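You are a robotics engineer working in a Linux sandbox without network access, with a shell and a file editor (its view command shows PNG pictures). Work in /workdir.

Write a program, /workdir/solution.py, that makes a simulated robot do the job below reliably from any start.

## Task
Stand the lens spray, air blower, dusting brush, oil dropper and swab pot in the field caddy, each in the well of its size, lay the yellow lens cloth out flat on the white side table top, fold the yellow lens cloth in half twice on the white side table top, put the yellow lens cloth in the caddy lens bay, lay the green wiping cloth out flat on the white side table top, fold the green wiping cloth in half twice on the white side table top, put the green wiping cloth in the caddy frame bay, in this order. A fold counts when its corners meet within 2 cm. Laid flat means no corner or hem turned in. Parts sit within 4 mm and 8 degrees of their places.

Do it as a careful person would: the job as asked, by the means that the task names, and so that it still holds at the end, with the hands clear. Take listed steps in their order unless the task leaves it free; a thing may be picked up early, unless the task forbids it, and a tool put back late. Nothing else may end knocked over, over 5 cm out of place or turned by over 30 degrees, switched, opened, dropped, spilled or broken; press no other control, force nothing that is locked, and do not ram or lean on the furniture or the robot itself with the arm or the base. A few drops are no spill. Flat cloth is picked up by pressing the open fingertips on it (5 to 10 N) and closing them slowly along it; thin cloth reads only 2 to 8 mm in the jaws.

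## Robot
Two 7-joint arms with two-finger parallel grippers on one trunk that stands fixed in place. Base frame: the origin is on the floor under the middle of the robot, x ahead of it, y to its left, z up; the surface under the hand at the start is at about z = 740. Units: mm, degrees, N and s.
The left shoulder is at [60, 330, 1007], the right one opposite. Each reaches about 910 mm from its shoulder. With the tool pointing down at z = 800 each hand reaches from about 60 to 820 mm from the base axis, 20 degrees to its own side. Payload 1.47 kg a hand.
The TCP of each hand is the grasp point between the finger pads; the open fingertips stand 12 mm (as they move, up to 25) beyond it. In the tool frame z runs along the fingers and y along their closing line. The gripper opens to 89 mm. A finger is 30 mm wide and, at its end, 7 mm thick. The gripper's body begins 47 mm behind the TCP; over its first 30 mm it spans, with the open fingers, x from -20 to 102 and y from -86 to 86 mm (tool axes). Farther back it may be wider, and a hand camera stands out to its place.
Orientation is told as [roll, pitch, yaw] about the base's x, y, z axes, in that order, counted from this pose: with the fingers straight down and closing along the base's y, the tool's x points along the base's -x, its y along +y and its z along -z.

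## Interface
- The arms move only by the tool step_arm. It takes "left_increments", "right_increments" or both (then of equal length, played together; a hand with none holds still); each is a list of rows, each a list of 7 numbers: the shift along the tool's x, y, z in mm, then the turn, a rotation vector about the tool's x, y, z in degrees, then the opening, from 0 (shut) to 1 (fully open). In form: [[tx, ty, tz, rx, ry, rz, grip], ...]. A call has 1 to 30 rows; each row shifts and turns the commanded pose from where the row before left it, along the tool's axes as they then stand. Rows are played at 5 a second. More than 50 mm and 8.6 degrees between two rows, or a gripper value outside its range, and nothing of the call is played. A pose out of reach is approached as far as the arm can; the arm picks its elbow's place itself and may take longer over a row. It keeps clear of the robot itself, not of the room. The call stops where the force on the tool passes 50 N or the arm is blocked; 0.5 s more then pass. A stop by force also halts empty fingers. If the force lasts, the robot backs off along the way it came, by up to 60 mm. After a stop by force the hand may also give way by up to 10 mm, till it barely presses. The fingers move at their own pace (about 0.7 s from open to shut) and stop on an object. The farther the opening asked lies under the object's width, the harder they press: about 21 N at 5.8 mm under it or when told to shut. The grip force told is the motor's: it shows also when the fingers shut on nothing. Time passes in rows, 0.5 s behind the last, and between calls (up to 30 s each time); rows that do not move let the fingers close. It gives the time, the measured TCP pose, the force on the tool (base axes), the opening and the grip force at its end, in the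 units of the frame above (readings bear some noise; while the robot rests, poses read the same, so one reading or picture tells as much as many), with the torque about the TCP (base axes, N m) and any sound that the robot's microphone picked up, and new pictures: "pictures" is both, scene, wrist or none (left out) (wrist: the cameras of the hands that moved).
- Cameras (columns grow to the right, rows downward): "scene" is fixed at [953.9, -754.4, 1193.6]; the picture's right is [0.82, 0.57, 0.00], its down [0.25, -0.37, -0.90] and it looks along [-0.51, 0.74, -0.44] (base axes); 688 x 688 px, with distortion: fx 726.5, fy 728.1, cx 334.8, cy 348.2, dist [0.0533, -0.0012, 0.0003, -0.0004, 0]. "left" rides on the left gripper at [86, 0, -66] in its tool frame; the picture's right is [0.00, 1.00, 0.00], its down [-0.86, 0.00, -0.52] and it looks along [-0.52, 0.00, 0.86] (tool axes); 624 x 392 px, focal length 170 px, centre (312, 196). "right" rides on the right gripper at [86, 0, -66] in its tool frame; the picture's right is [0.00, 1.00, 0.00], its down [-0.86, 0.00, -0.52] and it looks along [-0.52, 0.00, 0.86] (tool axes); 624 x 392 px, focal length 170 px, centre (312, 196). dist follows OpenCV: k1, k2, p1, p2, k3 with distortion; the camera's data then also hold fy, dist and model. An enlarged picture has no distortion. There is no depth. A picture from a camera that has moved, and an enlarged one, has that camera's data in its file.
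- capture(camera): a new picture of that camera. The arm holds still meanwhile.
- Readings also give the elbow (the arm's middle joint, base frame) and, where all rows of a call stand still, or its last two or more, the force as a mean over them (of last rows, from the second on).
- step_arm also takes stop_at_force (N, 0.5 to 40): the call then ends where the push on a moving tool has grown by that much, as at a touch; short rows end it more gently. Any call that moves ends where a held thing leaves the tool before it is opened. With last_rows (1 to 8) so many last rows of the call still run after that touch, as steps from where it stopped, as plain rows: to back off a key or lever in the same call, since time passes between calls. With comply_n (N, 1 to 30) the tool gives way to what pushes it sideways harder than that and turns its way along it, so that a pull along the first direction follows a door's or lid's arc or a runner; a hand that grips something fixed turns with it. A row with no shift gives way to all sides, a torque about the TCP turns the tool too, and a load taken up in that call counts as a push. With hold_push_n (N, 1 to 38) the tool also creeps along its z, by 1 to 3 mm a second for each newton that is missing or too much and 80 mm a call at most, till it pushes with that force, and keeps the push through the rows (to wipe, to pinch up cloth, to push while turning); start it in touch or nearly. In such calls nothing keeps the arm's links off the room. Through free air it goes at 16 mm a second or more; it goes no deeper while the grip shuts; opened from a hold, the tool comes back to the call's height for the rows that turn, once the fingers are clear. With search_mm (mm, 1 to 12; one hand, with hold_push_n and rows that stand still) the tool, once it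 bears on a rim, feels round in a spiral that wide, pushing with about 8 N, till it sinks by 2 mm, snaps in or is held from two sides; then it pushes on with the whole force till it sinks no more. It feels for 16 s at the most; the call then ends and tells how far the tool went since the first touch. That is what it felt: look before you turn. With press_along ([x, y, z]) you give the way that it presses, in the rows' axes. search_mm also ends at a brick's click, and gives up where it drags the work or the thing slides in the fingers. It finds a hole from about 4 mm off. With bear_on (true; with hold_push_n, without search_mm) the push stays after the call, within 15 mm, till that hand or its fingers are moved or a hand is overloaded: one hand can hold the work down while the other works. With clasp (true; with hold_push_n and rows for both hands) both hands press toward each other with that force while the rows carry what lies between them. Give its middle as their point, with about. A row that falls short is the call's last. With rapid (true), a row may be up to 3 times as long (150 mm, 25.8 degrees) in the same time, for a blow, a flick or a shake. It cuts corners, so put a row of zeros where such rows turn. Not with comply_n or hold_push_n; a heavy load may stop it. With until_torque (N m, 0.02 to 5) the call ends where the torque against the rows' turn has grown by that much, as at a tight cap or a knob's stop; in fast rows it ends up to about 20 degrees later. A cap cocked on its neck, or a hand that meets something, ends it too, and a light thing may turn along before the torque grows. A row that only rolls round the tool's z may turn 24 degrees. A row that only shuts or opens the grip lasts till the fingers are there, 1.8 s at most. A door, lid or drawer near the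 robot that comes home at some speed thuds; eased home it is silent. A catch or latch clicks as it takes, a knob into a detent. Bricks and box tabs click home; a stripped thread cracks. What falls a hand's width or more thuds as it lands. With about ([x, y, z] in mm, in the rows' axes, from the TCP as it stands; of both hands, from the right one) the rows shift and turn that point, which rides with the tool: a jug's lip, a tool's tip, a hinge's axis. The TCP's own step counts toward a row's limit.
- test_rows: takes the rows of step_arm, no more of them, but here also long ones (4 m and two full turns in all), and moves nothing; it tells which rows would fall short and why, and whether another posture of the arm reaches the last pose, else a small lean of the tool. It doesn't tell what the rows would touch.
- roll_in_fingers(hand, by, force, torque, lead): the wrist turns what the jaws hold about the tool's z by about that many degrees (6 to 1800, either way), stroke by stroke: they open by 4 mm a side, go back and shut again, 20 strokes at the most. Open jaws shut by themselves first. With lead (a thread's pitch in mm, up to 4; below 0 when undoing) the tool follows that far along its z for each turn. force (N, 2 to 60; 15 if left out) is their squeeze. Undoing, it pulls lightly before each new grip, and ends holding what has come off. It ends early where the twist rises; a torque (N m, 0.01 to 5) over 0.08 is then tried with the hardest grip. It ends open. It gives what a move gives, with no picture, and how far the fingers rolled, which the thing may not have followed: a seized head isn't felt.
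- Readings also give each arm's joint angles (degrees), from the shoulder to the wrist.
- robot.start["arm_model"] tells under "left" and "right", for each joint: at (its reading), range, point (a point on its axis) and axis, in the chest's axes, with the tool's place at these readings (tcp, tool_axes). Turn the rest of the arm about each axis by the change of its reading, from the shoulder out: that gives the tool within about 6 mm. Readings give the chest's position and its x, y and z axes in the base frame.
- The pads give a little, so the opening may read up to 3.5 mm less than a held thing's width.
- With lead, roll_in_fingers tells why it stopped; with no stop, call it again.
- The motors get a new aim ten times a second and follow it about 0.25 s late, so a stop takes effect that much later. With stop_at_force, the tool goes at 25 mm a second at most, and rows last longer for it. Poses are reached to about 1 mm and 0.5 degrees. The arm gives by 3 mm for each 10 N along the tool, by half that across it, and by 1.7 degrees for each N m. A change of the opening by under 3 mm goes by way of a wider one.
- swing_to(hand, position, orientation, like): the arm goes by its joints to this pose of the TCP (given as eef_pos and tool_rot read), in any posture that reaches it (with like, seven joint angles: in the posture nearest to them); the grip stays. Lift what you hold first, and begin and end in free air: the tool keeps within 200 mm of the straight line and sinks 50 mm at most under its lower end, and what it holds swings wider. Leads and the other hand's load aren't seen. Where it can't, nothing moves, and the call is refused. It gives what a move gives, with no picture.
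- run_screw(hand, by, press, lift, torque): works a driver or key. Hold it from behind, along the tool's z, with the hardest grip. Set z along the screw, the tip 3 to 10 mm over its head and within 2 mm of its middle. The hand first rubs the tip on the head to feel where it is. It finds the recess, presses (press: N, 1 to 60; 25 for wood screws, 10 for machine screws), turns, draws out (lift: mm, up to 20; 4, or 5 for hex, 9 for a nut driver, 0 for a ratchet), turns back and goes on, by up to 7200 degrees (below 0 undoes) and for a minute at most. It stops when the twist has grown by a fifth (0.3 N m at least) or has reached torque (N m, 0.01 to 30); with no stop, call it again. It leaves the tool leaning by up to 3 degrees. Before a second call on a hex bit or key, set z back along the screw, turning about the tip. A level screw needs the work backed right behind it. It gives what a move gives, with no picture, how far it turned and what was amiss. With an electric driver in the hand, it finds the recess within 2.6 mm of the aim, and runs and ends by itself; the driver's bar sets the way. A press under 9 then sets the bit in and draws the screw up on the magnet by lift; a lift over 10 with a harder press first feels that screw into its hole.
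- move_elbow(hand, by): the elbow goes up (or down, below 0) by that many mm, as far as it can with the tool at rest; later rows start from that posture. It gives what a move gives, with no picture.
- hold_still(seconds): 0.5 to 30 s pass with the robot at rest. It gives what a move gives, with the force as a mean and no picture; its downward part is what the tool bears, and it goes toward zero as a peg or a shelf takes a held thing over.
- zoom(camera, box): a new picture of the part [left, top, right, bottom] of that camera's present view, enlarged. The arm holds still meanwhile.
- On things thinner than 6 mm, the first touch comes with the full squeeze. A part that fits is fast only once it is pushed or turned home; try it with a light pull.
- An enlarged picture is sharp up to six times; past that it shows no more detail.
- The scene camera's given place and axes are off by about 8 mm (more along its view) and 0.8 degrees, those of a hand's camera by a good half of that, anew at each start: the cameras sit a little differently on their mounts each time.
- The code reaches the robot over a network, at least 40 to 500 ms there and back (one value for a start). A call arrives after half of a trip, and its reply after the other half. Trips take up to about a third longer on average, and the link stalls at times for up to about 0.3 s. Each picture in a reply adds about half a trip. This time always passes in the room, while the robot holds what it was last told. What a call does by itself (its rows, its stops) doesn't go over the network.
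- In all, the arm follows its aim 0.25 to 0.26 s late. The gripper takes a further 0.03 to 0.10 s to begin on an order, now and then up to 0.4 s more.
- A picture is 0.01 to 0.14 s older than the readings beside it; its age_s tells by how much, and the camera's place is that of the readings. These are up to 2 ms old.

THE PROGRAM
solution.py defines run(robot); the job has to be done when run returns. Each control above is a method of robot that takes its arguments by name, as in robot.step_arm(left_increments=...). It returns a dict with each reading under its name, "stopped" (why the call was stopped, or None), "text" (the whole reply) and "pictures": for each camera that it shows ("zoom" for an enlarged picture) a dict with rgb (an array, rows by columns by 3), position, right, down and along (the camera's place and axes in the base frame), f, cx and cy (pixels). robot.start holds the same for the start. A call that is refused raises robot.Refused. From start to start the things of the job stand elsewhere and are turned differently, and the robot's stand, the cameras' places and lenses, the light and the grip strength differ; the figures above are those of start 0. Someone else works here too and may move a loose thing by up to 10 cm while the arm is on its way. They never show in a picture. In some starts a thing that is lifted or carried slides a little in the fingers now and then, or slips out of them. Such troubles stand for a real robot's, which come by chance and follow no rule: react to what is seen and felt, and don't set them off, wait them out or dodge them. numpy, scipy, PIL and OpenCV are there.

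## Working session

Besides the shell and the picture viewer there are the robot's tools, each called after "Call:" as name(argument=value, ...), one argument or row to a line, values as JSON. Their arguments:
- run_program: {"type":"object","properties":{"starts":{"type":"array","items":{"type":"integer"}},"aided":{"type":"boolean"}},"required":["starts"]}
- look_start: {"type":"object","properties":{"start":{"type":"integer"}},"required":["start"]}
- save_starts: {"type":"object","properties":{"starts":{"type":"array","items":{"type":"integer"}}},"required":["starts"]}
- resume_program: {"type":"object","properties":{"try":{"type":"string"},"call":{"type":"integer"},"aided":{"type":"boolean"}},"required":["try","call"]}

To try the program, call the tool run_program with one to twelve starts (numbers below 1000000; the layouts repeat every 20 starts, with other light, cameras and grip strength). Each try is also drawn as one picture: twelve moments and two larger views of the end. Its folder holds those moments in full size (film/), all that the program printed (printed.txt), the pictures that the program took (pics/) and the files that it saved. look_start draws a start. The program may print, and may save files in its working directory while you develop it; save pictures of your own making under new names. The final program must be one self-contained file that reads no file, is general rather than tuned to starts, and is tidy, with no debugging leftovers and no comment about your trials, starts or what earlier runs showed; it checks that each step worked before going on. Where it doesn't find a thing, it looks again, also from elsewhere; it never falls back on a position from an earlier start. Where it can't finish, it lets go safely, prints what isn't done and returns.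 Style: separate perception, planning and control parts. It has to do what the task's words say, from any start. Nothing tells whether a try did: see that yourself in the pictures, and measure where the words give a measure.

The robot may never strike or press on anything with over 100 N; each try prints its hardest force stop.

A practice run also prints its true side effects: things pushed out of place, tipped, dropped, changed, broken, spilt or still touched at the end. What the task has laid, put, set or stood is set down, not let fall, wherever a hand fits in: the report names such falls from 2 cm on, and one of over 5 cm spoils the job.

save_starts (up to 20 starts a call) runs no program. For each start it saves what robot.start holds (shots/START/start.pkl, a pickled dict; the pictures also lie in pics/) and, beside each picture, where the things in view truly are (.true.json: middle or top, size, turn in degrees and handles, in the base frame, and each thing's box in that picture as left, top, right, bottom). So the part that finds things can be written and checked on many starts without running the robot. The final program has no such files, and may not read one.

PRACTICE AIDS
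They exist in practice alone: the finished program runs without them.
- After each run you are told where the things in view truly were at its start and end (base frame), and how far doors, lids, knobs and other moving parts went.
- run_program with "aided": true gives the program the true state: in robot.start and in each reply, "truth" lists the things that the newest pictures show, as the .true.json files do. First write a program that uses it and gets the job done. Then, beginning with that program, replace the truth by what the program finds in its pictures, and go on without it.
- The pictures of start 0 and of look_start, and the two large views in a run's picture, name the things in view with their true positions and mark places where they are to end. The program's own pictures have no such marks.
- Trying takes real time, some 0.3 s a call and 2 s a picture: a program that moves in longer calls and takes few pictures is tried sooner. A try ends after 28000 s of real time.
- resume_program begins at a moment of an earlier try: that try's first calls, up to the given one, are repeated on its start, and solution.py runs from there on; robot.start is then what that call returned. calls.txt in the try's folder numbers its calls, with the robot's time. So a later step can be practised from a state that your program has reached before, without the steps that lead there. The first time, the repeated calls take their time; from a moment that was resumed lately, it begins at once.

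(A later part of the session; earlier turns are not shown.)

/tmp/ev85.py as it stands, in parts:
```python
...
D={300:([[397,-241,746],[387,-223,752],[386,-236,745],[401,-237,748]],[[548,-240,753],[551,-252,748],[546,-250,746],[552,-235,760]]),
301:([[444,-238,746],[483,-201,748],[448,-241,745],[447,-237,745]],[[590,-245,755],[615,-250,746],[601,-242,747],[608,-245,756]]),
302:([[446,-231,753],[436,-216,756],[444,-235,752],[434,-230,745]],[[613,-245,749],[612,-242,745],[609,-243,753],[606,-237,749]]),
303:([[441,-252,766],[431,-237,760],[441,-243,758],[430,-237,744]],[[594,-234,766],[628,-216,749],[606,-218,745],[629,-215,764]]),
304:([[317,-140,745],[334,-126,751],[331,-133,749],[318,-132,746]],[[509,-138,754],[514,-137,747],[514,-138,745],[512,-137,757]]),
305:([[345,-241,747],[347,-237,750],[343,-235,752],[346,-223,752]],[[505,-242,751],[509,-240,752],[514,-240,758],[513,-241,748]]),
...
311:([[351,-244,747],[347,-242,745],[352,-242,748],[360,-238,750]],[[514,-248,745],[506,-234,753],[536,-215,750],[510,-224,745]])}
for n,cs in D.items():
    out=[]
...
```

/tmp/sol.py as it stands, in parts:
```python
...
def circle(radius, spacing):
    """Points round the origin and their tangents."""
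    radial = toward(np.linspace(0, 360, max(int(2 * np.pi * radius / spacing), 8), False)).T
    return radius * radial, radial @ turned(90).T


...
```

```bash
cd /workdir && ls runs/085_start301/pics | tail -12; tail -15 runs/085_start301/calls.txt | cut -c1-160; grep -c -i "left the tool" runs/085_start3*/calls.txt; grep -i -c "thud" runs/085_start3*/calls.txt; sed -n '/^class Outline/,/^def find_cloth/p' solution.py; sed -n '/^def find_outline/,/^# ====/p' solution.py; sed -n '/^def plan_stroking/,/^def /p' solution.py
```

```text
340_zoom.json
340_zoom.png
352_zoom.json
352_zoom.png
364_zoom.json
364_zoom.png
365_zoom.json
365_zoom.png
372_zoom.json
372_zoom.png
373_zoom.json
373_zoom.png
311 765.1 s step_arm
312 767.4 s step_arm
313 768.8 s step_arm
314 773.2 s step_arm
315 773.4 s zoom
316 773.8 s zoom
317 777.6 s step_arm
318 779.5 s step_arm
319 780.9 s step_arm
320 783.2 s step_arm
321 784.7 s step_arm
322 789.1 s step_arm
323 789.3 s zoom
324 789.7 s zoom
325 792.9 s step_arm
runs/085_start300/calls.txt:0
runs/085_start301/calls.txt:0
runs/085_start302/calls.txt:0
runs/085_start303/calls.txt:0
runs/085_start304/calls.txt:0
runs/085_start305/calls.txt:0
runs/085_start306/calls.txt:0
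runs/085_start307/calls.txt:0
runs/085_start308/calls.txt:0
runs/085_start309/calls.txt:0
runs/085_start310/calls.txt:0
runs/085_start311/calls.txt:0
runs/085_start300/calls.txt:0
runs/085_start301/calls.txt:0
runs/085_start302/calls.txt:0
runs/085_start303/calls.txt:0
runs/085_start304/calls.txt:0
runs/085_start305/calls.txt:0
runs/085_start306/calls.txt:0
runs/085_start307/calls.txt:0
runs/085_start308/calls.txt:0
runs/085_start309/calls.txt:0
runs/085_start310/calls.txt:0
runs/085_start311/calls.txt:0
class Outline:
    """The shape that a cloth shows from above, with its brightness, on a 1 mm grid from `origin` on."""

    def __init__(self, contour, grey, origin):
        self.mask = cv2.drawContours(np.zeros(grey.shape, np.uint8), [contour], 0, 1, -1)
        self.grey, self.origin, self.rim = grey, origin, contour[:, 0, ::-1] + origin
        self.points = np.argwhere(self.mask) + origin
        self.middle, self.area = self.points.mean(axis=0), len(self.points)
        self._depths = cv2.distanceTransform(self.mask, cv2.DIST_L2, 5)
        box = cv2.minAreaRect(self.rim.astype(np.float32))
        self.box, self.size = cv2.boxPoints(box).astype(float), np.sort(box[1])

    def _at(self, image, points):
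        cells = np.moveaxis(np.asarray(points) - self.origin, -1, 0)
        return ndimage.map_coordinates(image, cells, order=1)

    def depth(self, points):
        """How far inside the outline each point lies."""
        return self._at(self._depths, points)

    def openings(self, radius):
        """The outline's inner angle at each point of its rim, judged within this radius."""
        disc = (length(plane_grid((-radius,) * 2, (radius + 1,) * 2, 1.0, 0.0)) <= radius) * 1.0
        return 360 * self._at(cv2.filter2D(self.mask.astype(np.float32), -1, disc / disc.sum()), self.rim)

    def creases(self, points):
        """How fast the cloth's brightness changes at these points, in per cent a millimetre."""
        inner = (self._depths > 3.5).astype(np.float32)
        light, weight = (cv2.GaussianBlur(image, (0, 0), 2.5) for image in (np.log(self.grey + 4) * inner, inner))
        return 100 * self._at(np.hypot(*np.gradient(light / np.maximum(weight, 1e-3))), points)

    def tips(self):
        """A bare corner is square and evenly lit; where a fold juts out, a crease runs into the tip."""
        near, far = self.openings(16), self.openings(36)
        inner = self.points[self.depth(self.points) > 5]
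        jutting, creases, tips = 165.0 - (near + far) / 2, self.creases(inner), []
        while jutting.max() > 0 and len(tips) < 10:
            index = jutting.argmax()
            place = self.rim[index]
            close = creases[length(inner - place) < 18]
            doubt = (0.067 * (abs(near[index] - 100) + abs(far[index] - 94))
                     + 0.8 * np.log(np.percentile(close, 90) + 0.1 if len(close) > 5 else 4.0))
            inward = unit(self.points[length(self.points - place) < 30].mean(axis=0) - place)
            tips.append(Tip(place, inward, float(1 / (1 + np.exp(doubt - 3.2)))))
            jutting[length(self.rim - place) < 40] = 0.0
        return tips

    def corners(self):
        """The points of the rim that reach farthest toward the corners of its box."""
        return self.rim[(self.rim @ unit(self.box - self.box.mean(axis=0)).T).argmax(axis=0)]

    def middle_line(self, way):
        """The two ends of the line that halves the outline and runs most nearly along this bearing."""
        middles = (self.box + np.roll(self.box, 1, axis=0)) / 2
        middle = middles.mean(axis=0)
        along = max(unit(middles - middle), key=lambda each: each @ toward(way))
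        ends = (self.rim[abs((self.rim - middle) @ turned(90) @ along) < 25] - middle) @ along
        return [middle + np.median(ends[side * ends > 0]) * along for side in (-1, 1)]

    def corner_toward(self, way):
        """The tip of the corner that points most nearly this way, and the diagonal from it inward."""
        index = (self.box @ way).argmax()
        inward = unit(self.box[index - 2] - self.box[index])
        along = self.points @ inward
        end = self.points[along < along.min() + 20].mean(axis=0)
        return end + (along.min() + 3 - end @ inward) * inward, inward

    def is_spread(self):
        return self.size[0] > CLOTH_SIDE - 22 and self.area > 0.88 * CLOTH_SIDE ** 2

    def is_flat(self, worn=1.0):
        """A corner or hem that is turned in shortens a side or a diagonal. So, a little, do the creases
        of a cloth that is worn (0 to 1) from handling."""
        corners = self.corners()
        return (length(corners - np.roll(corners, 1, axis=0)).min() > CLOTH_SIDE - 18 - 6 * worn
                and length(corners[:2] - corners[2:]).min() > (1.335 - 0.025 * worn) * CLOTH_SIDE
                and self.area > (0.95 - 0.03 * worn) * CLOTH_SIDE ** 2)

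    def is_halved(self):
        return (abs(self.size - (CLOTH_SIDE / 2, CLOTH_SIDE)).max() < 14
                and self.area > 0.92 * self.size.prod())

    def is_quartered(self, widest=QUARTER_LIMIT):
        return (self.size[0] > CLOTH_SIDE / 2 - 12 and self.size[1] < widest
                and self.area > 0.8 * self.size.prod())


def over_table(table, points, margin):
    return (abs(table.to_local(points)) < TABLE_SIZE / 2 - margin).all(axis=-1)


def find_cloth(views, cloth, table):
def find_outline(view, cloth, table, place):
    """A cloth's outline round a place seen from above (or None), and whether all of it shows."""
    grid = plane_grid(place[:2] - 330, place[:2] + 330, 1.0, place[2])
    mask = (view.sample(view.paint(cloth.colour), grid) > 0.5) & over_table(table, grid, -20)
    mask = cv2.morphologyEx(mask.astype(np.uint8), cv2.MORPH_CLOSE, np.ones((3, 3)))
    contours, _ = cv2.findContours(mask, cv2.RETR_EXTERNAL, cv2.CHAIN_APPROX_NONE)
    contour = max(contours, key=cv2.contourArea, default=None)
    if contour is None or cv2.contourArea(contour) < 2000:
        return None, False
    shown = ndimage.binary_erosion(view.sample(view.free, grid) > 0.99, np.ones((7, 7)))
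    whole = bool(shown[contour[:, 0, 1], contour[:, 0, 0]].all())
    return Outline(contour, view.sample(view.grey, grid), grid[0, 0, :2]), whole


# ======================================================================================
def plan_stroking(outline):
    """Shut fingers on the top layer of a cloth in its bay, and their way toward its loose corners."""
    near, far = outline.middle_line(0.0)
    way = unit(near - far)
    right = turned(90) @ way
    return pinch_at(near - 55 * way + 32 * right, bearing(right), 0.0, floor=CADDY_FLOOR + 5), way


# ======================================================================================
# Control: the arms
# ======================================================================================

ROW_SHIFT, ROW_TURN, ROWS_A_CALL = 48.0, 8.3, 30
LEFT_LEAN = (22.0, 56.0)  # keeps the left elbow away from the wall beside the table


class Arms:
    """Moves the hands from Pose to Pose and takes their cameras' pictures."""

    def __init__(self, robot):
        self.robot, self.reply = robot, robot.start
        self.models = {hand: ArmModel(robot.start, hand) for hand in HANDS}
        self.mounts = {hand: np.zeros(6) for hand in HANDS}
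        self.gap = {hand: FULL_GAP for hand in HANDS}
        self.aim, self.pose = {}, {}
        for hand in HANDS:
            self._take_reading(hand)

    def _take_reading(self, hand):
        """Goes on from where the hand is measured to be. The wrist joint tells the heading's lap."""
        pos, axes = self.aim[hand] = read_pose(self.reply, hand)
        wrist = self.joints(hand)[6] * (1 if hand == "left" else -1)
        about = bearing(pos - SHOULDER[hand]) + wrist
        heading, dip, roll = Rotation.from_matrix(axes).as_euler("ZYX", degrees=True)
        self.pose[hand] = Pose(pos, about + wrap(heading - about), -dip, wrap(roll - 180.0))

    def _follow_reading(self, hand):
        """Keeps the believed command near the readings, so that small misses don't add up."""
        (pos, axes), (read_pos, read_axes) = self.aim[hand], read_pose(self.reply, hand)
        turn = Rotation.from_matrix(axes.T @ read_axes).as_rotvec()
        if length(read_pos - pos) > 8.0 or length(turn) > np.radians(3.0):
            self._take_reading(hand)
        else:
            self.aim[hand] = (pos + 0.25 * (read_pos - pos),
                              axes @ Rotation.from_rotvec(0.25 * turn).as_matrix())

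    def position(self, hand):
        return np.array(self.reply[hand + "_eef_pos"], float)

    def lifted(self, hand, z):
        """The hand's present pose, raised to this height if it is lower; a long arm draws back for it."""
        pose = raised(self.pose[hand], max(self.pose[hand].pos[2], z))
        back = 5 * unit((SHOULDER[hand] - pose.pos)[:2])
        while reach_margin(hand, pose) < min(8, reach_margin(hand, shifted_by(pose, back))):
            pose = shifted_by(pose, back)
        return pose

    def joints(self, hand):
        return np.array(self.reply[hand + "_joint angles"], float)

    def opening(self, hand):
        return float(self.reply[hand + "_finger_gap"])

    def play(self, tracks, **options):
        """Plays equally long lists of (Pose, gap), one for each hand. Gives the reason of a stop, if any."""
        while any(tracks.values()):
            count, rows = ROWS_A_CALL, {}
            if "left" in tracks:
                count = self._mind_left_elbow([pose for pose, _ in tracks["left"][:count]])
            for hand, track in tracks.items():
                pos, axes = self.aim[hand]
                rows[hand + "_increments"] = []
                for pose, gap in track[:count]:
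                    shift = axes.T @ (pose.pos - pos)
                    turn = Rotation.from_matrix(axes.T @ tool_axes(*pose[1:]))
                    turn = turn.as_rotvec(degrees=True)
                    shift *= min(1.0, ROW_SHIFT / max(length(shift), 1e-9))
                    turn *= min(1.0, ROW_TURN / max(length(turn), 1e-9))
                    rows[hand + "_increments"].append(np.r_[shift, turn, gap / FULL_GAP].tolist())
                    pos = pos + axes @ shift
                    axes = axes @ Rotation.from_rotvec(turn, degrees=True).as_matrix()
                self.aim[hand], self.pose[hand], self.gap[hand] = (pos, axes), pose, gap
            self.reply = self.robot.step_arm(**rows, **options)
            fell_short = re.search(r"out of reach.*?row (\d+)", self.reply["text"])
            count = int(fell_short[1]) if fell_short else count
            for hand in tracks:
                if self.reply["stopped"] or fell_short or "hold_push_n" in options:
                    self._take_reading(hand)
                else:
                    self._follow_reading(hand)
            if self.reply["stopped"]:
                return self.reply["stopped"]
            tracks = {hand: track[count:] for hand, track in tracks.items()}
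        return None

    def follow(self, routes, gap=None, step=44.0, eased=False, rest=0, **options):
        """Takes each hand through its list of poses, in step with the other one."""
        keys = np.array([[np.hstack(pose) for pose in (self.pose[hand], *route)]
                         for hand, route in routes.items()])
        legs = np.diff(keys, axis=1)
        effort = np.maximum(length(legs[..., :3]) / step, length(legs[..., 3:]) / 7.8).max(axis=0)
        if eased:
            marks = np.r_[0.0, np.cumsum(effort + 1e-6)]
            count = int(np.ceil(marks[-1] * np.pi / 2))
            times = marks[-1] * (1 - np.cos(np.pi * np.arange(1, count + 1) / count)) / 2
        else:
            marks = np.r_[0.0, np.cumsum(np.maximum(np.ceil(effort), 1))]
            times = np.arange(1, marks[-1] + 1)
        times = np.r_[times, [marks[-1]] * rest]
        tracks = {}
        for hand, key in zip(routes, keys):
            states = np.array([np.interp(times, marks, column) for column in key.T]).T
            opening = self.gap[hand] if gap is None else gap
            tracks[hand] = [(Pose(state[:3], *state[3:]), opening) for state in states]
        return self.play(tracks, **options)

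    def go(self, hand, *poses, **options):
        return self.follow({hand: poses}, **options)

    def set_gaps(self, hands, gap, rows=1, **options):
        """Opens or shuts the fingers evenly over so many rows."""
        return self.play({hand: [(self.pose[hand], float(value))
                                 for value in np.linspace(self.gap[hand], gap, rows + 1)[1:]]
                          for hand in hands}, **options)

    def reached(self, hand, pose, within=6.0):
        return length(self.position(hand) - pose.pos) < within

    def _mind_left_elbow(self, poses):
        """Sets the left elbow so that it keeps its lean; gives for how many of these poses it will."""
        low, high = LEFT_LEAN
        for may_set in (True, False):
            leans = self.models["left"].leans_along(self.joints("left"), poses)
            strays = (leans < min(low, leans[0] - 3)) | (leans > max(high, leans[0] + 3))
            if not strays.any():
                return len(poses)
            if may_set:
                self.lean_elbow("left", np.clip(leans[0] + (low + high - leans.min() - leans.max()) / 2,
                                                low + 3, high - 3))
        return max(int(strays.argmax()) - 1, 2)

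    def lean_elbow(self, hand, goal):
        model, angles = self.models[hand], self.joints(hand)
        overturned = hand == "left" and angles[1] > 0 and angles[0] > 0
        if overturned:
            angles = wrap(angles * (1, -1, 1, 1, 1, 1, 1) + (180, 0, 180, 0, 0, 0, 0))
        lean, wanted = model.lean(angles), model.with_lean(angles, goal)
        if lean < 10 or overturned:
            self._swing(hand, wanted)
        elif abs(lean - model.lean(wanted)) > 4:
            elbows = [model.links(each)[0][3] for each in (angles, wanted)]
            self.reply = self.robot.move_elbow(hand=hand, by=float(elbows[1][2] - elbows[0][2]))

    def untwist_right_arm(self):
        """Brings the right arm back to its plain posture if it has begun to wind up. Needs free air."""
        angles, pose = self.joints("right"), self.pose["right"]
< truncated lines 315-712 >
...in_bay) and self.lies_in_bay(cloth, seen)),
                ("stroking it", self.stroke_top,
                 lambda seen: seen.is_quartered() and self.lies_in_bay(cloth, seen)))

    def look(self, cloth):
        outline = self.lookout.cloth_outline(cloth, self.place)
        self.place = outline.middle
        return outline

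    def attempt(self, cloth, step, outline):
        """Does a step, again if its pinch came up empty. Gives the new outline and whether it was done."""
        for _ in range(3):
            try:
                done = step(outline)
            except Blocked:
                return self.look(cloth), False
            outline = self.look(cloth)
            if done:
                break
        return outline, done

    def lay_flat(self, cloth, outline):
        """Hangs the cloth out by two corners, or draws it out by one to bare some, until it lies flat."""
        memory, vain = Memory([], []), 3 * (outline.area < 0.4 * CLOTH_SIDE ** 2)
        for count in range(LAYING_TRIES):

            def luck():
                return self.random.uniform(0.0, np.clip(0.3 * (count - 5), 0.01, 1.0))

            pair = vain < 3 and plan_pair(outline, self.scene, memory, luck)
            pinches = pair or plan_single(outline, self.scene, memory, luck)
            if pinches is None:
                self.place = self.lookout.find_cloth(cloth)[0]
            elif self.pinch(pinches, twice=True):
                with contextlib.suppress(Blocked):
                    memory = Memory((self.hang_out if pair else self.draw_out)(outline, pinches), [])
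            else:
                memory.missed.extend(pinches[hand].pose.pos[:2] for hand in self.missed)
            before, outline, self.lays = outline, self.look(cloth), self.lays + 1
            for _ in range(2):
                if outline.is_spread() and not outline.is_flat(worn=-0.7):
                    outline = self.smooth_corners(cloth, outline)
                if outline.is_flat(worn=np.clip((self.lays - 3) / 4, 0, 1)):
                    return outline
            vain = vain + 1 if pair and outline.area < min(0.6 * CLOTH_SIDE ** 2, 1.12 * before.area) else 0
        raise Trouble(f"the {cloth.name} could not be laid flat")

    def smooth_corners(self, cloth, outline):
        """Strokes the short corners outward: one finger holds the cloth down, and the other one skims
        it as the jaws open."""
        arms, missing = self.arms, outline.corners() - outline.box
        short = length(missing) > max(11, 0.6 * length(missing).max())
        for corner, way in zip(outline.box[short], unit(missing[short])):
            hand, pinch = plan_smoothing(corner, unit(unit(outline.middle - corner) + 1.2 * way), self.scene)
            if hand and self.press_on({hand: pinch}, 5.0):
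                arms.play({hand: spreading(arms.pose[hand], pinch.anchor, pinch.gap, 86.0)}, hold_push_n=5.0)
                arms.go(hand, raised(arms.pose[hand], 850))
        return self.look(cloth) if short.any() else outline

    def empty(self, hands, least=0.85):
        return [hand for hand in hands if self.arms.opening(hand) < least]

    def held(self, hands):
        return {hand: self.arms.pose[hand] for hand in hands}

    def move(self, *keys, **options):
        """Takes the hands through these sets of poses, and on to the last if the cloth slips on the way.
        If they meet something, they lay the cloth down in the lane instead."""
        routes = {hand: [key[hand] for key in keys] for hand in keys[0]}
        for _ in range(3):
            stopped = self.arms.follow(routes, eased=True, **options)
            if not stopped:
                return
            if "left the tool" not in stopped:
                break
            routes = {hand: route[-1:] for hand, route in routes.items()}
        poses, self.place = self.held(routes), lane_place(self.scene, 150, 460)
        keys = [moved(poses, place, z)
                for place, z in ((middle_of(poses), 960), (self.place, 960), (self.place, 785))]
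        self.arms.follow({hand: [key[hand] for key in keys] for hand in poses}, eased=True)
        self.release(poses, CORNER_GAP)
        raise Blocked

    def press_on(self, pinches, push):
        """Sets the open fingertips down. False if the hands don't get there."""
        arms, gap = self.arms, next(iter(pinches.values())).gap
        if len(pinches) == 1:
            self.lookout.free_hand(*pinches)
        arms.follow({hand: [arms.lifted(hand, 900), within_reach(hand, raised(pinch.pose, 900))]
                     for hand, pinch in pinches.items()}, gap=gap)
        arms.follow({hand: [raised(pinch.pose, 810), raised(pinch.pose, pinch.pose.pos[2] + 18), pinch.pose]
                     for hand, pinch in pinches.items()}, rest=1)
        if not all(arms.reached(hand, pinch.pose) for hand, pinch in pinches.items()):
            return False
        arms.set_gaps(pinches, gap, 3, hold_push_n=push)
        return True

    def gather(self, pinches, push):
        """Shuts the fingers slowly while they press on the cloth."""
        arms = self.arms
        for _ in range(3):
            wide = max(map(arms.opening, pinches))
            gaps = [*np.linspace(wide, 8, int(wide / 5) + 1)[1:], 0.0, 0.0, 0.0, 0.0]
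            arms.play({hand: sweep(arms.pose[hand], pinch, wide, gaps) for hand, pinch in pinches.items()},
                      hold_push_n=push)
            if not arms.reply["stopped"] or max(map(arms.opening, pinches)) < 6.0:
                return

    def pinch_anew(self, hand, pinch, push):
        """Takes the hand from its pinch to this one."""
        arms, over = self.arms, raised(pinch.pose, pinch.pose.pos[2] + 22)
        arms.go(hand, raised(arms.pose[hand], over.pos[2]), gap=pinch.gap, step=8)
        arms.go(hand, over, pinch.pose, rest=1)
        arms.set_gaps([hand], pinch.gap, 3, hold_push_n=push)
        self.gather({hand: pinch}, push)

    def undo_wad(self, pinch, push):
        """Right jaws that stay wide grip a wad of the outer layer, out of which the inner ones would drop.
        They spread it out again, and pinch a little to the side."""
        arms = self.arms
        for shift in (-5, 4):
            gap = arms.opening("right")
            if gap > WAD_GAP:
                steps = spreading(arms.pose["right"], pinch.anchor, gap, pinch.gap)
                arms.play({"right": steps}, hold_push_n=push / 2)
                aside = shifted_by(pinch.pose, shift * toward(pinch.pose.heading - 90))
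                self.pinch_anew("right", pinch._replace(pose=aside), push)

    def pinch(self, pinches, push=7.0, in_turn=False, twice=False):
        """Gathers cloth between the fingers. False, and up again, unless each hand has got some."""
        arms, gap, self.missed = self.arms, next(iter(pinches.values())).gap, list(pinches)
        if not self.press_on(pinches, push):
            return False
        if in_turn:
            self.gather({"left": pinches["left"]}, push)
            arms.set_gaps(["right"], gap, 3, hold_push_n=push)
        self.gather({"right": pinches["right"]} if in_turn else pinches, push)
        roomy = len(pinches) == 1 or length(arms.position("left") - arms.position("right")) > 125
        for hand in self.empty(pinches, 1.5) if twice and roomy else []:
            wider = wider_pinch(hand, pinches[hand], self.scene)
            if wider is not None:
                self.pinch_anew(hand, wider, 10.0)
        self.missed = self.empty(pinches)
        if not self.missed:
            return True
        self.release(pinches, gap, spread=twice)
        return False

    def release(self, hands, gap, spread=0.0):
        """Opens the fingers and lifts them. With spread 1, only the outer fingers of two hands move."""
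        arms, poses = self.arms, self.held(hands)
        middle, gap = middle_of(poses), max(gap, max(map(arms.opening, hands)) + 14)
        arms.play({hand: [(shifted_by(pose, spread * unit(pose.pos[:2] - middle) * each / 2), each)
                          for each in (gap / 3, gap * 2 / 3, gap, gap)] for hand, pose in poses.items()})
        arms.follow({hand: [drawn_back(arms.pose[hand], 50)] for hand in hands}, step=25)

    def pat(self, hand, pose):
        """Presses down, with the nearly shut fingers, what they have just gathered."""
        self.arms.go(hand, raised(pose, 835), raised(pose, 835), raised(pose, 795), gap=12.0, step=14)
        self.arms.go(hand, raised(pose, 762), stop_at_force=4.0)
        self.arms.go(hand, raised(pose, 830))

    def draw_out(self, outline, pinches):
        """Lifts a heap by one tip and lays it, tip first, across the lane. Gives where that ends up."""
        (hand, pinch), near = next(iter(pinches.items())), lane_place(self.scene, 30, 310)
        start, end = near + (((10, 200), (260, -80)) if hand == "left" else ((20, -100), (270, 60)))
        while reach_margin(hand, pose_at(end, 820, bearing(end - SHOULDER[hand][:2]))) < 25:
            start, end = start - (10, 0), end - (10, 0)
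        poses = self.held(pinches)
        heading = pinch.pose.heading + bearing(start - end) - bearing(pinch.anchor)
        turn = easy_heading(hand, (start + end) / 2, heading) - poses[hand].heading
        self.move(carried(poses, (poses[hand].pos[:2] + outline.middle) / 2, max(900, poses[hand].pos[2])),
                  carried(poses, (outline.middle + start) / 2, 1060, turn / 2),
                  carried(poses, start, 1130, turn), rest=1)
        self.move(carried(poses, start + 0.1 * (end - start), 1090, turn),
                  carried(poses, end + 0.1 * (start - end), 790, turn), carried(poses, end, LAID_Z, turn))
        self.release(pinches, CORNER_GAP)
        self.place = (start + end) / 2
        return [end]

    def hang_out(self, outline, pinches):
        """Lifts a cloth by two tips, draws the hem between them taut and lays it along the lane.
        Gives where they end up."""
        arms, poses = self.arms, self.held(HANDS)
        left, right = (poses[hand].pos[:2] for hand in HANDS)
        middle, turn = (left + right) / 2, wrap(90 - bearing(left - right))
        away = trails_toward_robot(outline, left, right)
        run = edge_run(self.scene, 235, 300) if away else homeward_run(self.scene)
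        start = lane_place(self.scene, 60, 340) if away else run[0][0]
        self.move(carried(poses, (middle + outline.middle) / 2, 880, 0.2 * turn, tilted=1.0),
                  carried(poses, middle + 0.7 * (start - middle), 1020, 0.7 * turn, tilted=0.6),
                  carried(poses, start, 1040, turn), rest=2)
        taut = carried(poses, start, 1040, turn, max(230, length(left - right)))
        arms.follow({hand: [pose] for hand, pose in taut.items()}, step=3, stop_at_force=2.0)
        span = length((arms.position("left") - arms.position("right"))[:2]) - 6
        holding = [hand for hand in HANDS if hand not in self.empty(HANDS)]
        if len(holding) == 1:
            self.lookout.free_hand(*holding)
            return self.draw_out(outline, {hand: pinches[hand] for hand in holding})
        self.move(*(carried(poses, place + (0, max(span / 2 - 90, 0)), z, turn, span) for place, z in run))
        held = [arms.position(hand)[:2] for hand in HANDS]
        self.release(HANDS, CORNER_GAP, spread=1.0)
        self.place = run[-1][0] + 110 * unit(start - run[-1][0])
        return held

    def halve(self, outline):
        """Lifts the cloth by its middle line, so that its halves hang together, and lays it down."""
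        if not self.pinch(plan_halving(outline)):
            return False
        poses, run = self.held(HANDS), wall_run(self.scene)
        turn = self.scene.caddy.angle - poses["right"].heading
        self.move(*(carried(poses, place, z, share * turn, tilted=1.0) for place, z, share in
                    ((middle_of(poses), 850, 0), (middle_of(poses), 920, 0.5), (*run[0], 1))), step=30, rest=2)
        self.move(*(carried(poses, place, z, turn, tilted=1.0) for place, z in run[1:]), step=30)
        self.release(HANDS, 20.0)
        self.place = run[-1][0] - (0, 45)
        return True

    def lay_along(self, hands, lift, run, gap, lean=0.0):
        """Lifts a cloth that is held by a line across the lane, and lays it away from the robot."""
        poses = self.held(hands)
        turn = self.scene.caddy.angle - 90 - poses["right"].heading
        keys = [moved(poses, middle_of(poses) + (ahead, 0), z, share * turn) for ahead, z, share in lift]
        keys += [leant(moved(poses, place, z, turn), lean) for place, z in run]
        keys = [leant_to_fit(key, self.scene.blocks(), gap) for key in keys]
        self.move(*keys[:len(lift) + 1], step=32, rest=2)
        self.move(*keys[len(lift) + 1:], step=30)
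        self.release(hands, gap)
        self.place = run[-1][0] + 45 * unit(run[0][0] - run[-1][0])

    def quarter(self, outline):
        """Folds the halved cloth in the same way across."""
        pinches = plan_quartering(outline)
        if not self.pinch(pinches, push=10.0, in_turn=True):
            return False
        self.undo_wad(pinches["right"], 10.0)
        lift = ((0, 850, 0), (0, 915, 0.5))
        self.lay_along(HANDS, lift, short_edge_run(self.scene), 20.0, lean=-27.0)
        return True

    def even_corners(self, outline):
        """Nudges the quartered cloth's loose corners together from both sides, and pats them down."""
        pinch = plan_evening(outline)
        if not self.press_on({"right": pinch}, 3.0):
            return False
        self.arms.set_gaps(["right"], 24.0, 10, hold_push_n=3.0)
        self.release(["right"], pinch.gap)
        self.pat("right", pinch.pose)
        return True

    def put_in_bay(self, cloth, outline):
        """Lifts the quartered cloth by its last fold and lays it in its bay."""
        if not self.pinch(plan_lifting(outline), push=6.0):
            return False
        lift = ((-10, 815, 0), (-55, 890, 0.3), (-60, 935, 0.6))
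        self.lay_along(["right"], lift, bay_run(self.scene, cloth), 16.0)
        return True

    def stroke_top(self, outline):
        """Draws the top layer, which the pinch has gathered up, back over the others."""
        arms, (pinch, way) = self.arms, plan_stroking(outline)
        if not self.press_on({"right": pinch}, 4.0):
            return False
        arms.go("right", shifted_by(arms.pose["right"], 17 * way), step=2.5, rest=1, hold_push_n=4.0)
        arms.go("right", raised(arms.pose["right"], 830), step=15)
        return True

    def lies_in_bay(self, cloth, outline):
        if not self.lookout.check_caddy("right"):
            self.lookout.find_caddy()
        return bool((abs(self.scene.caddy.to_local(outline.rim) - cloth.bay) < BAY_SIZE / 2 + 10).all())


# ======================================================================================
# The job
# ======================================================================================

def clear_hands(arms, lookout, tools):
```

View /workdir/runs/085_start308/film.png

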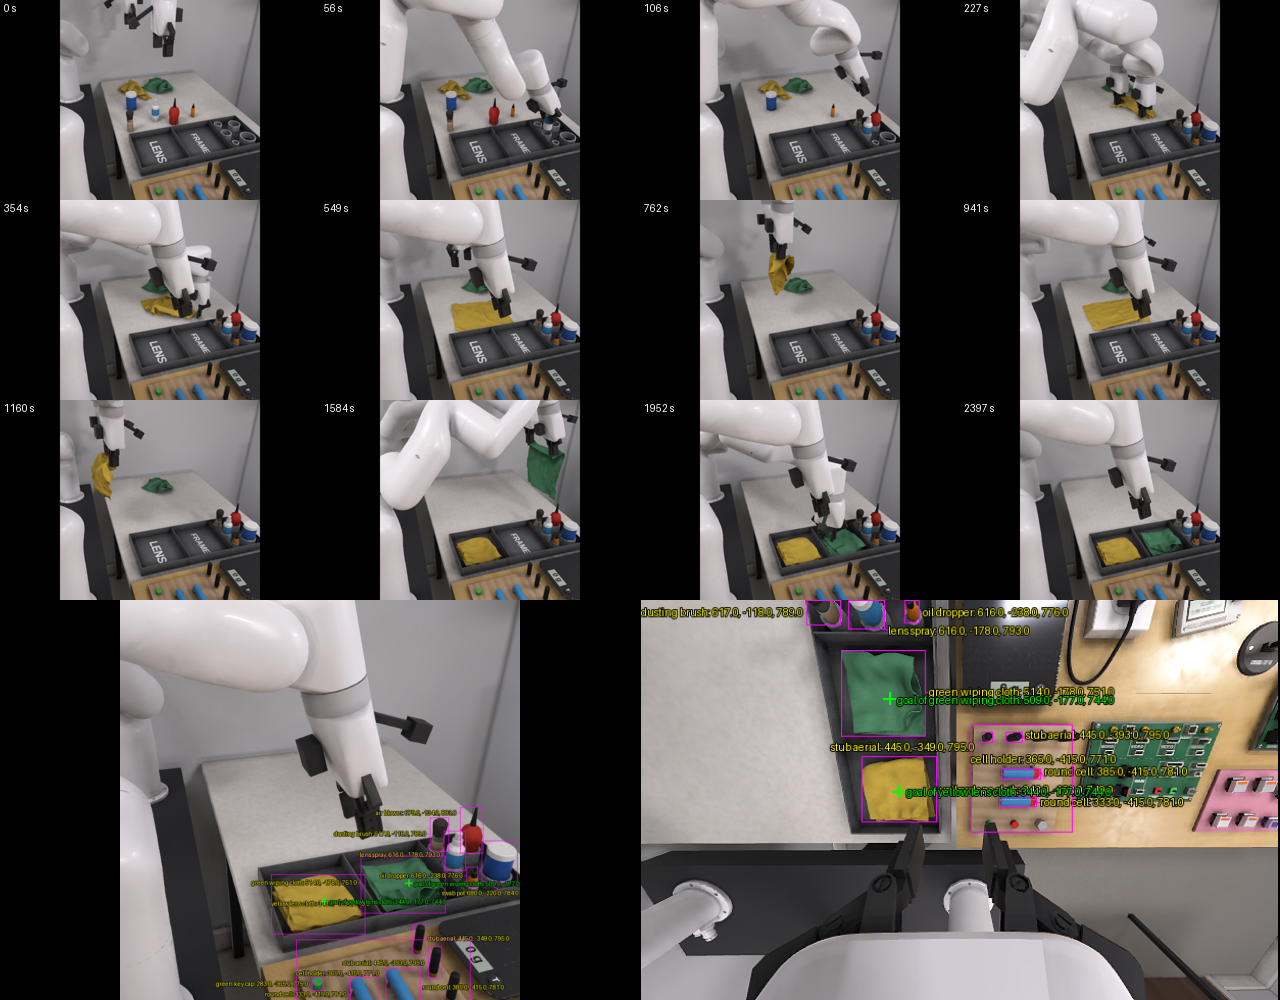

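```bash
cd /workdir && cat runs/085_start301/pics/372_zoom.json | head -c 700; echo; cat > /tmp/mont.py <<'E'
import sys,glob,json,pickle,numpy as np,cv2,itertools,re
src=open('/tmp/ev85.py').read().split('for n,cs')[0]; exec(src)
def load(f):
    j=json.load(open(f.replace('.png','.json'))); return cv2.imread(f),j
def warp(im,j,c,z=750,half=95,s=1.6):
    n=int(2*half*s); g=(np.arange(n)/s-half)
    P=np.stack(np.broadcast_arrays(c[0]-g[:,None],c[1]-g[None,:],z),-1)-np.array(j['position'])
    a=P@np.array(j['along']); u=(P@np.array(j['right']))/a*j['f']+j['cx']; v=(P@np.array(j['down']))/a*j['f']+j['cy']
    return cv2.remap(im,u.astype(np.float32),v.astype(np.float32),cv2.INTER_LINEAR)
tiles=[];sel={}
for n,cs in D.items():
    fs=sorted(glob.glob(f'runs/085_start{n}/pics/*_zoom.png'),key=lambda f:int(re.findall(r'(\d+)_zoom',f)[0]))
    for k,c in enumerate(cs):
        c=np.array(c,float); mid=np.median(c,0)[:2]+(55,58); best=None
        for f in fs:
            j=json.load(open(f.replace('.png','.json'))); p=np.array(j['position']); al=np.array(j['along'])
            hit=p+al*(750-p[2])/al[2]
            if np.linalg.norm(hit[:2]-mid)<60 and np.linalg.norm(p[:2]-mid)<70: best=f
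        if best is None: tiles.append(np.zeros((304,304,3),np.uint8)); continue
        im,j=load(best); t=warp(im,j,mid); sel[n,k]=best
        for q in c: cv2.circle(t,(int((mid[1]-q[1]+95)*1.6),int((mid[0]-q[0]+95)*1.6)),2,(255,0,255),-1)
        d=max(np.linalg.norm((a-b)[:2]) for a,b in itertools.combinations(c,2))
        cv2.putText(t,f'{n} {d:.0f}',(4,18),0,.6,(0,0,255) if d>20 else (255,255,255),2); tiles.append(t)
cv2.imwrite('/tmp/mont85.png',np.vstack([np.hstack(tiles[i:i+6]) for i in range(0,24,6)])); print(sel); pickle.dump(sel,open('/tmp/sel85.pkl','wb'))
E
python3 /tmp/mont.py
```

```text
{"position": [662.9, -180.0, 1028.5], "right": [0.0046, -1.0, -0.0014], "down": [-0.9319, -0.0048, 0.3626], "along": [-0.3627, -0.0004, -0.932], "f": 332.5, "cx": 311.0, "cy": 358.8, "age_s": 0.051}
{}
```

View /tmp/mont85.png

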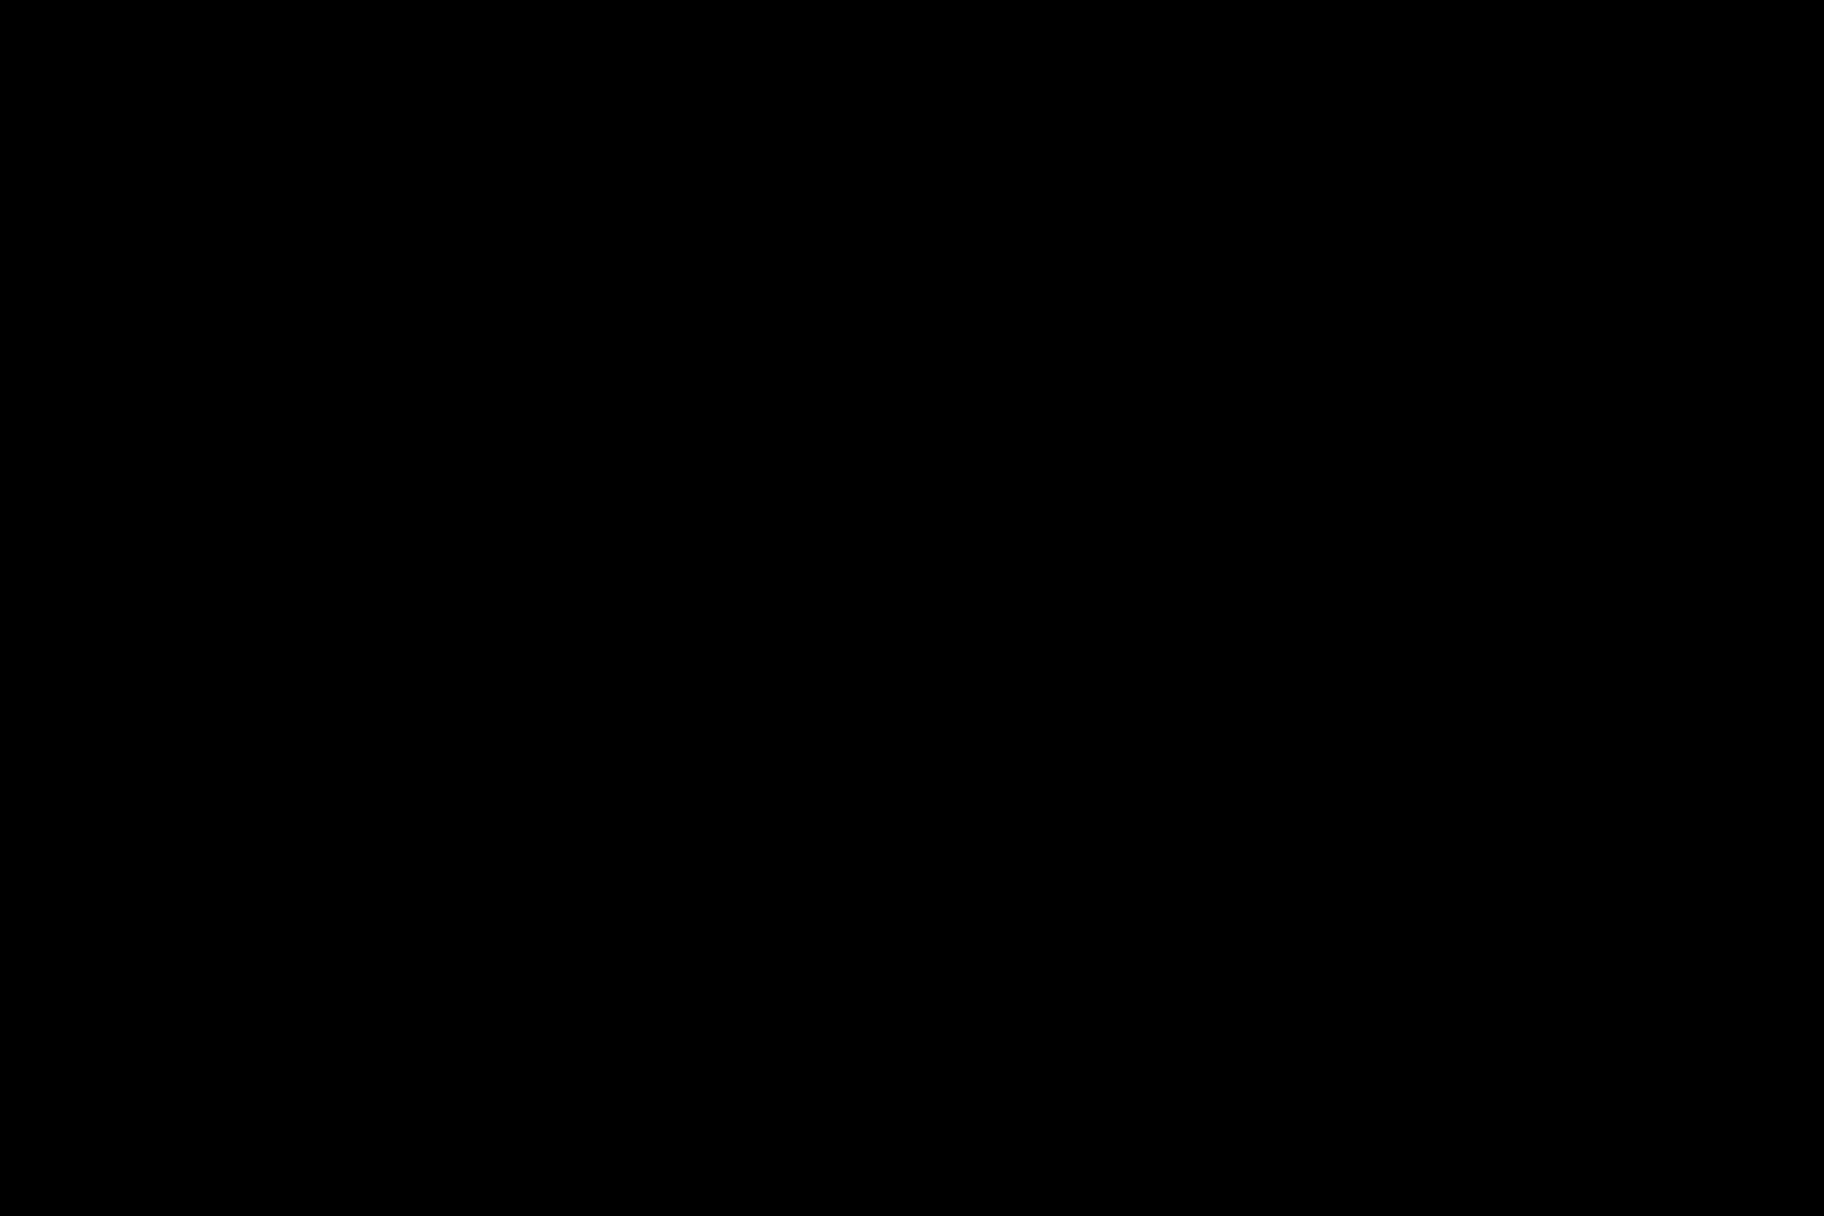

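```bash
cd /workdir && python3 - <<'E'
s=open('/tmp/mont.py').read()
s=s.replace("if np.linalg.norm(hit[:2]-mid)<60 and np.linalg.norm(p[:2]-mid)<70: best=f",
"im=cv2.imread(f) if np.linalg.norm(p[:2]-mid)<45 and p[2]<1045 else None\n            if im is not None:\n                P=np.r_[mid,750]-p; a=P@al; u=P@np.array(j['right'])/a*j['f']+j['cx']; v=P@np.array(j['down'])/a*j['f']+j['cy']\n                if abs(u/im.shape[1]-.5)<.2 and abs(v/im.shape[0]-.5)<.2: best=f")
s=s.replace("s=1.6","s=1.4").replace("*1.6","*1.4").replace("(304,304,3)","(266,266,3)")
open('/tmp/mont.py','w').write(s)
E
python3 /tmp/mont.py
```

```text
{(300, 0): 'runs/085_start300/pics/610_zoom.png', (300, 1): 'runs/085_start300/pics/771_zoom.png', (301, 0): 'runs/085_start301/pics/265_zoom.png', (301, 1): 'runs/085_start301/pics/372_zoom.png', (302, 0): 'runs/085_start302/pics/496_zoom.png', (302, 1): 'runs/085_start302/pics/709_zoom.png', (303, 0): 'runs/085_start303/pics/247_zoom.png', (303, 1): 'runs/085_start303/pics/884_zoom.png', (304, 0): 'runs/085_start304/pics/473_zoom.png', (304, 1): 'runs/085_start304/pics/600_zoom.png', (305, 0): 'runs/085_start305/pics/436_zoom.png', (305, 1): 'runs/085_start305/pics/1040_zoom.png', (306, 0): 'runs/085_start306/pics/235_zoom.png', (306, 1): 'runs/085_start306/pics/674_zoom.png', (307, 0): 'runs/085_start307/pics/295_zoom.png', (307, 1): 'runs/085_start307/pics/448_zoom.png', (308, 0): 'runs/085_start308/pics/776_zoom.png', (308, 1): 'runs/085_start308/pics/1180_zoom.png', (309, 0): 'runs/085_start309/pics/423_zoom.png', (309, 1): 'runs/085_start309/pics/544_zoom.png', (310, 0): 'runs/085_start310/pics/281_zoom.png', (310, 1): 'runs/085_start310/pics/794_zoom.png', (311, 0): 'runs/085_start311/pics/449_zoom.png', (311, 1): 'runs/085_start311/pics/1089_zoom.png'}
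```

View /tmp/mont85.png

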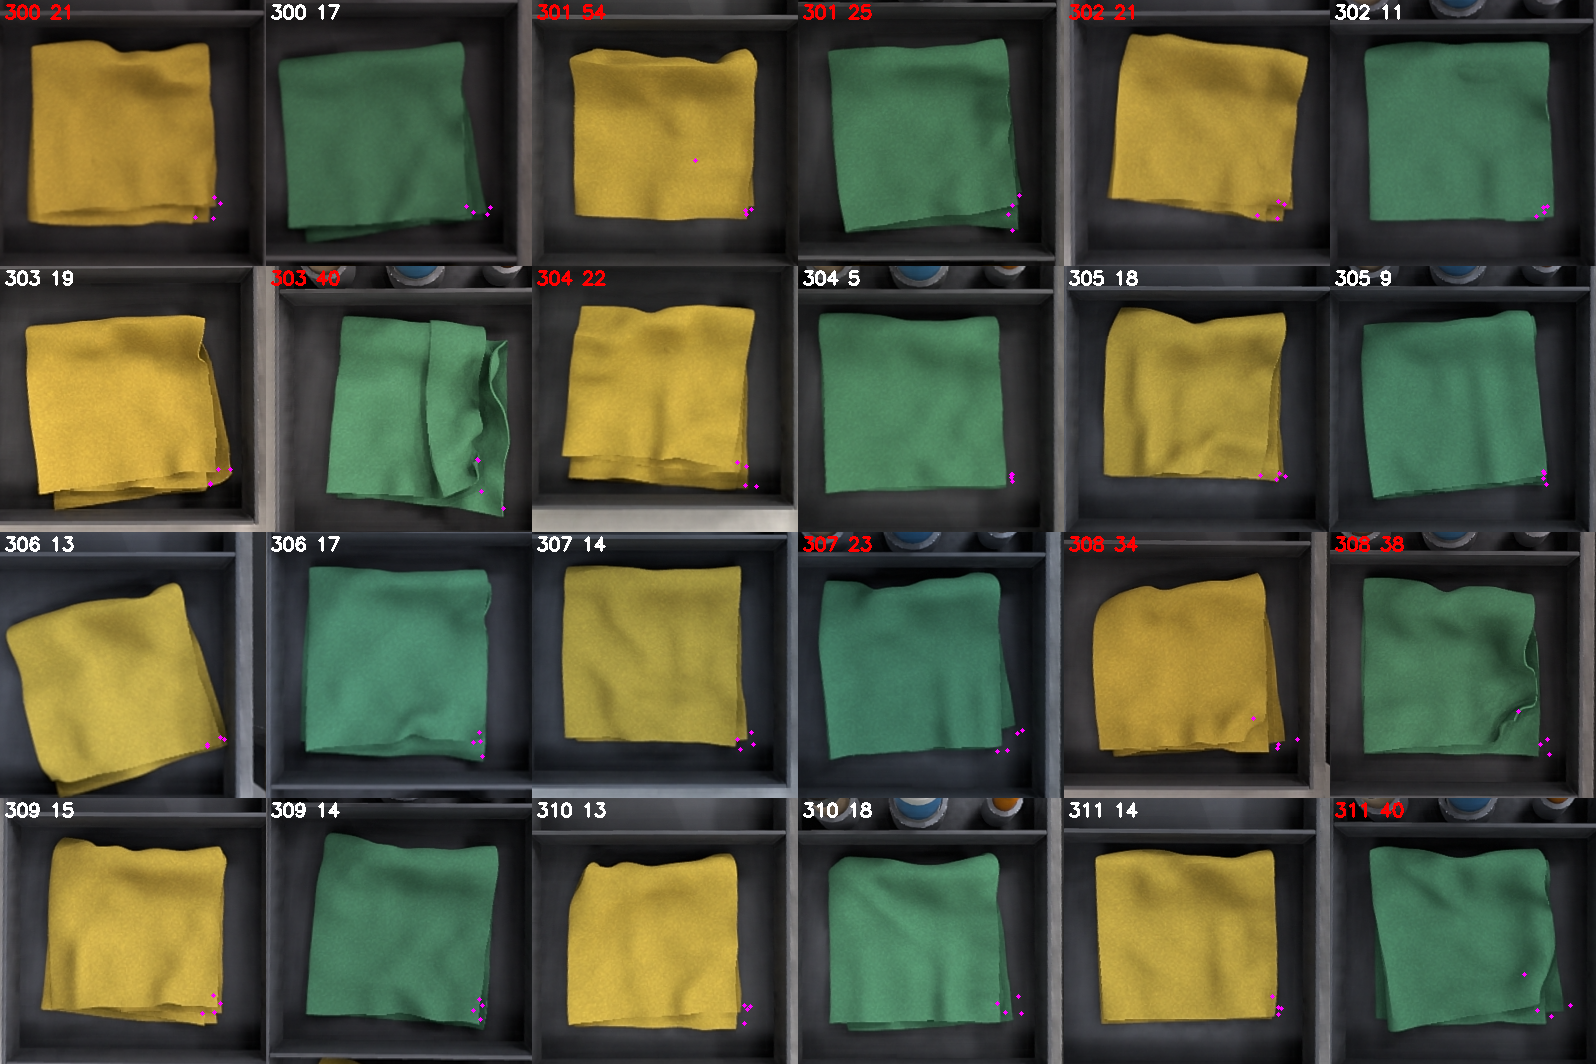

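```bash
cd /workdir && grep -c "not neat" runs/085_start3*/printed.txt | tr '\n' ' '; cat runs/085_start3*/printed.txt | grep -c "not neat"; cat > /tmp/slips.py <<'E'
import glob,json,re,numpy as np,cv2
bay={300:(444,-177),301:(494,-177),302:(494,-177),303:(494,-177),304:(394,-77),305:(394,-177),306:(394,-127),307:(444,-177),308:(344,-177),309:(394,-177),310:(344,-127),311:(394,-177)}
end={300:[(717,-117),(717,-176),(716,-237),(781,-134),(779,-219)],301:[(766,-117),(766,-178),(767,-237),(830,-135),(829,-221)],302:[(765,-117),(766,-178),(765,-238),(829,-134),(831,-220)],303:[(766,-117),(766,-178),(767,-238),(830,-133),(829,-219)],304:[(665,-17),(665,-77),(665,-137),(730,-34),(729,-120)],305:[(667,-117),(666,-176),(665,-237),(730,-134),(730,-221)],306:[(666,-68),(666,-128),(666,-188),(730,-83),(731,-171)],307:[(716,-116),(715,-177),(717,-237),(780,-134),(779,-221)],308:[(617,-118),(616,-178),(616,-238),(679,-134),(680,-220)],309:[(665,-118),(666,-178),(667,-237),(730,-134),(730,-221)],310:[(615,-66),(617,-127),(615,-187),(681,-84),(681,-170)],311:[(665,-118),(667,-178),(666,-237),(730,-135),(731,-221)]}
W=np.array([(128,60),(128,0),(128,-60),(192,43),(192,-43)])
for n in bay:
    fs=sorted(glob.glob(f'runs/085_start{n}/pics/*.png'),key=lambda f:int(re.findall(r'/(\d+)_',f)[-1]))
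    wide=[int(re.findall(r'/(\d+)_',f)[-1]) for f in fs if '_right' in f]
    print(n,'worst tool offset',np.linalg.norm(np.array(end[n])-W-np.add(bay[n],(144,0)),axis=1).max().round(1),'wide looks',wide)
fs=sorted(glob.glob('runs/085_start304/pics/*_zoom.png'),key=lambda f:int(re.findall(r'/(\d+)_',f)[-1]))
fs=[f for f in fs if 120<int(re.findall(r'/(\d+)_',f)[-1])<330][-18:]
T=[]
for f in fs:
    t=cv2.resize(cv2.imread(f),(250,220)); cv2.putText(t,f.split('/')[-1],(4,16),0,.5,(0,0,255),1); T.append(t)
T+=[T[0]*0]*(-len(T)%6); cv2.imwrite('/tmp/m304.png',np.vstack([np.hstack(T[i:i+6]) for i in range(0,len(T),6)]))
E
python3 /tmp/slips.py; cmp solution.py runs/085_start300/solution.py && echo "solution.py is the tried version"
```

```text
runs/085_start300/printed.txt:2 runs/085_start301/printed.txt:0 runs/085_start302/printed.txt:3 runs/085_start303/printed.txt:3 runs/085_start304/printed.txt:1 runs/085_start305/printed.txt:4 runs/085_start306/printed.txt:2 runs/085_start307/printed.txt:0 runs/085_start308/printed.txt:4 runs/085_start309/printed.txt:1 runs/085_start310/printed.txt:2 runs/085_start311/printed.txt:3 25
300 worst tool offset 1.4 wide looks [0, 3, 6, 9, 11, 13, 14, 17, 18]
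301 worst tool offset 1.4 wide looks [0, 4, 6, 9, 11, 14, 16, 18]
302 worst tool offset 1.4 wide looks [0, 4, 7, 10, 13, 15, 18]
303 worst tool offset 1.4 wide looks [0, 3, 6, 9, 11, 13, 15]
304 worst tool offset 1.0 wide looks [0, 3, 6, 9, 12, 14, 17, 18, 97, 98, 100]
305 worst tool offset 1.0 wide looks [0, 4, 6, 9, 11, 14, 17, 18, 65, 67, 68, 88, 90, 91, 114, 118]
306 worst tool offset 1.4 wide looks [0, 4, 6, 9, 11, 14, 17, 18]
307 worst tool offset 1.4 wide looks [0, 3, 5, 8, 10, 13, 16, 17]
308 worst tool offset 1.4 wide looks [0, 4, 7, 10, 11, 14, 17, 18, 96, 97, 99]
309 worst tool offset 1.4 wide looks [0, 4, 6, 9, 11, 14, 17, 18]
310 worst tool offset 1.4 wide looks [0, 4, 6, 9, 11, 14, 17, 18]
311 worst tool offset 1.4 wide looks [0, 4, 6, 9, 12, 15, 17, 19]
solution.py is the tried version
```

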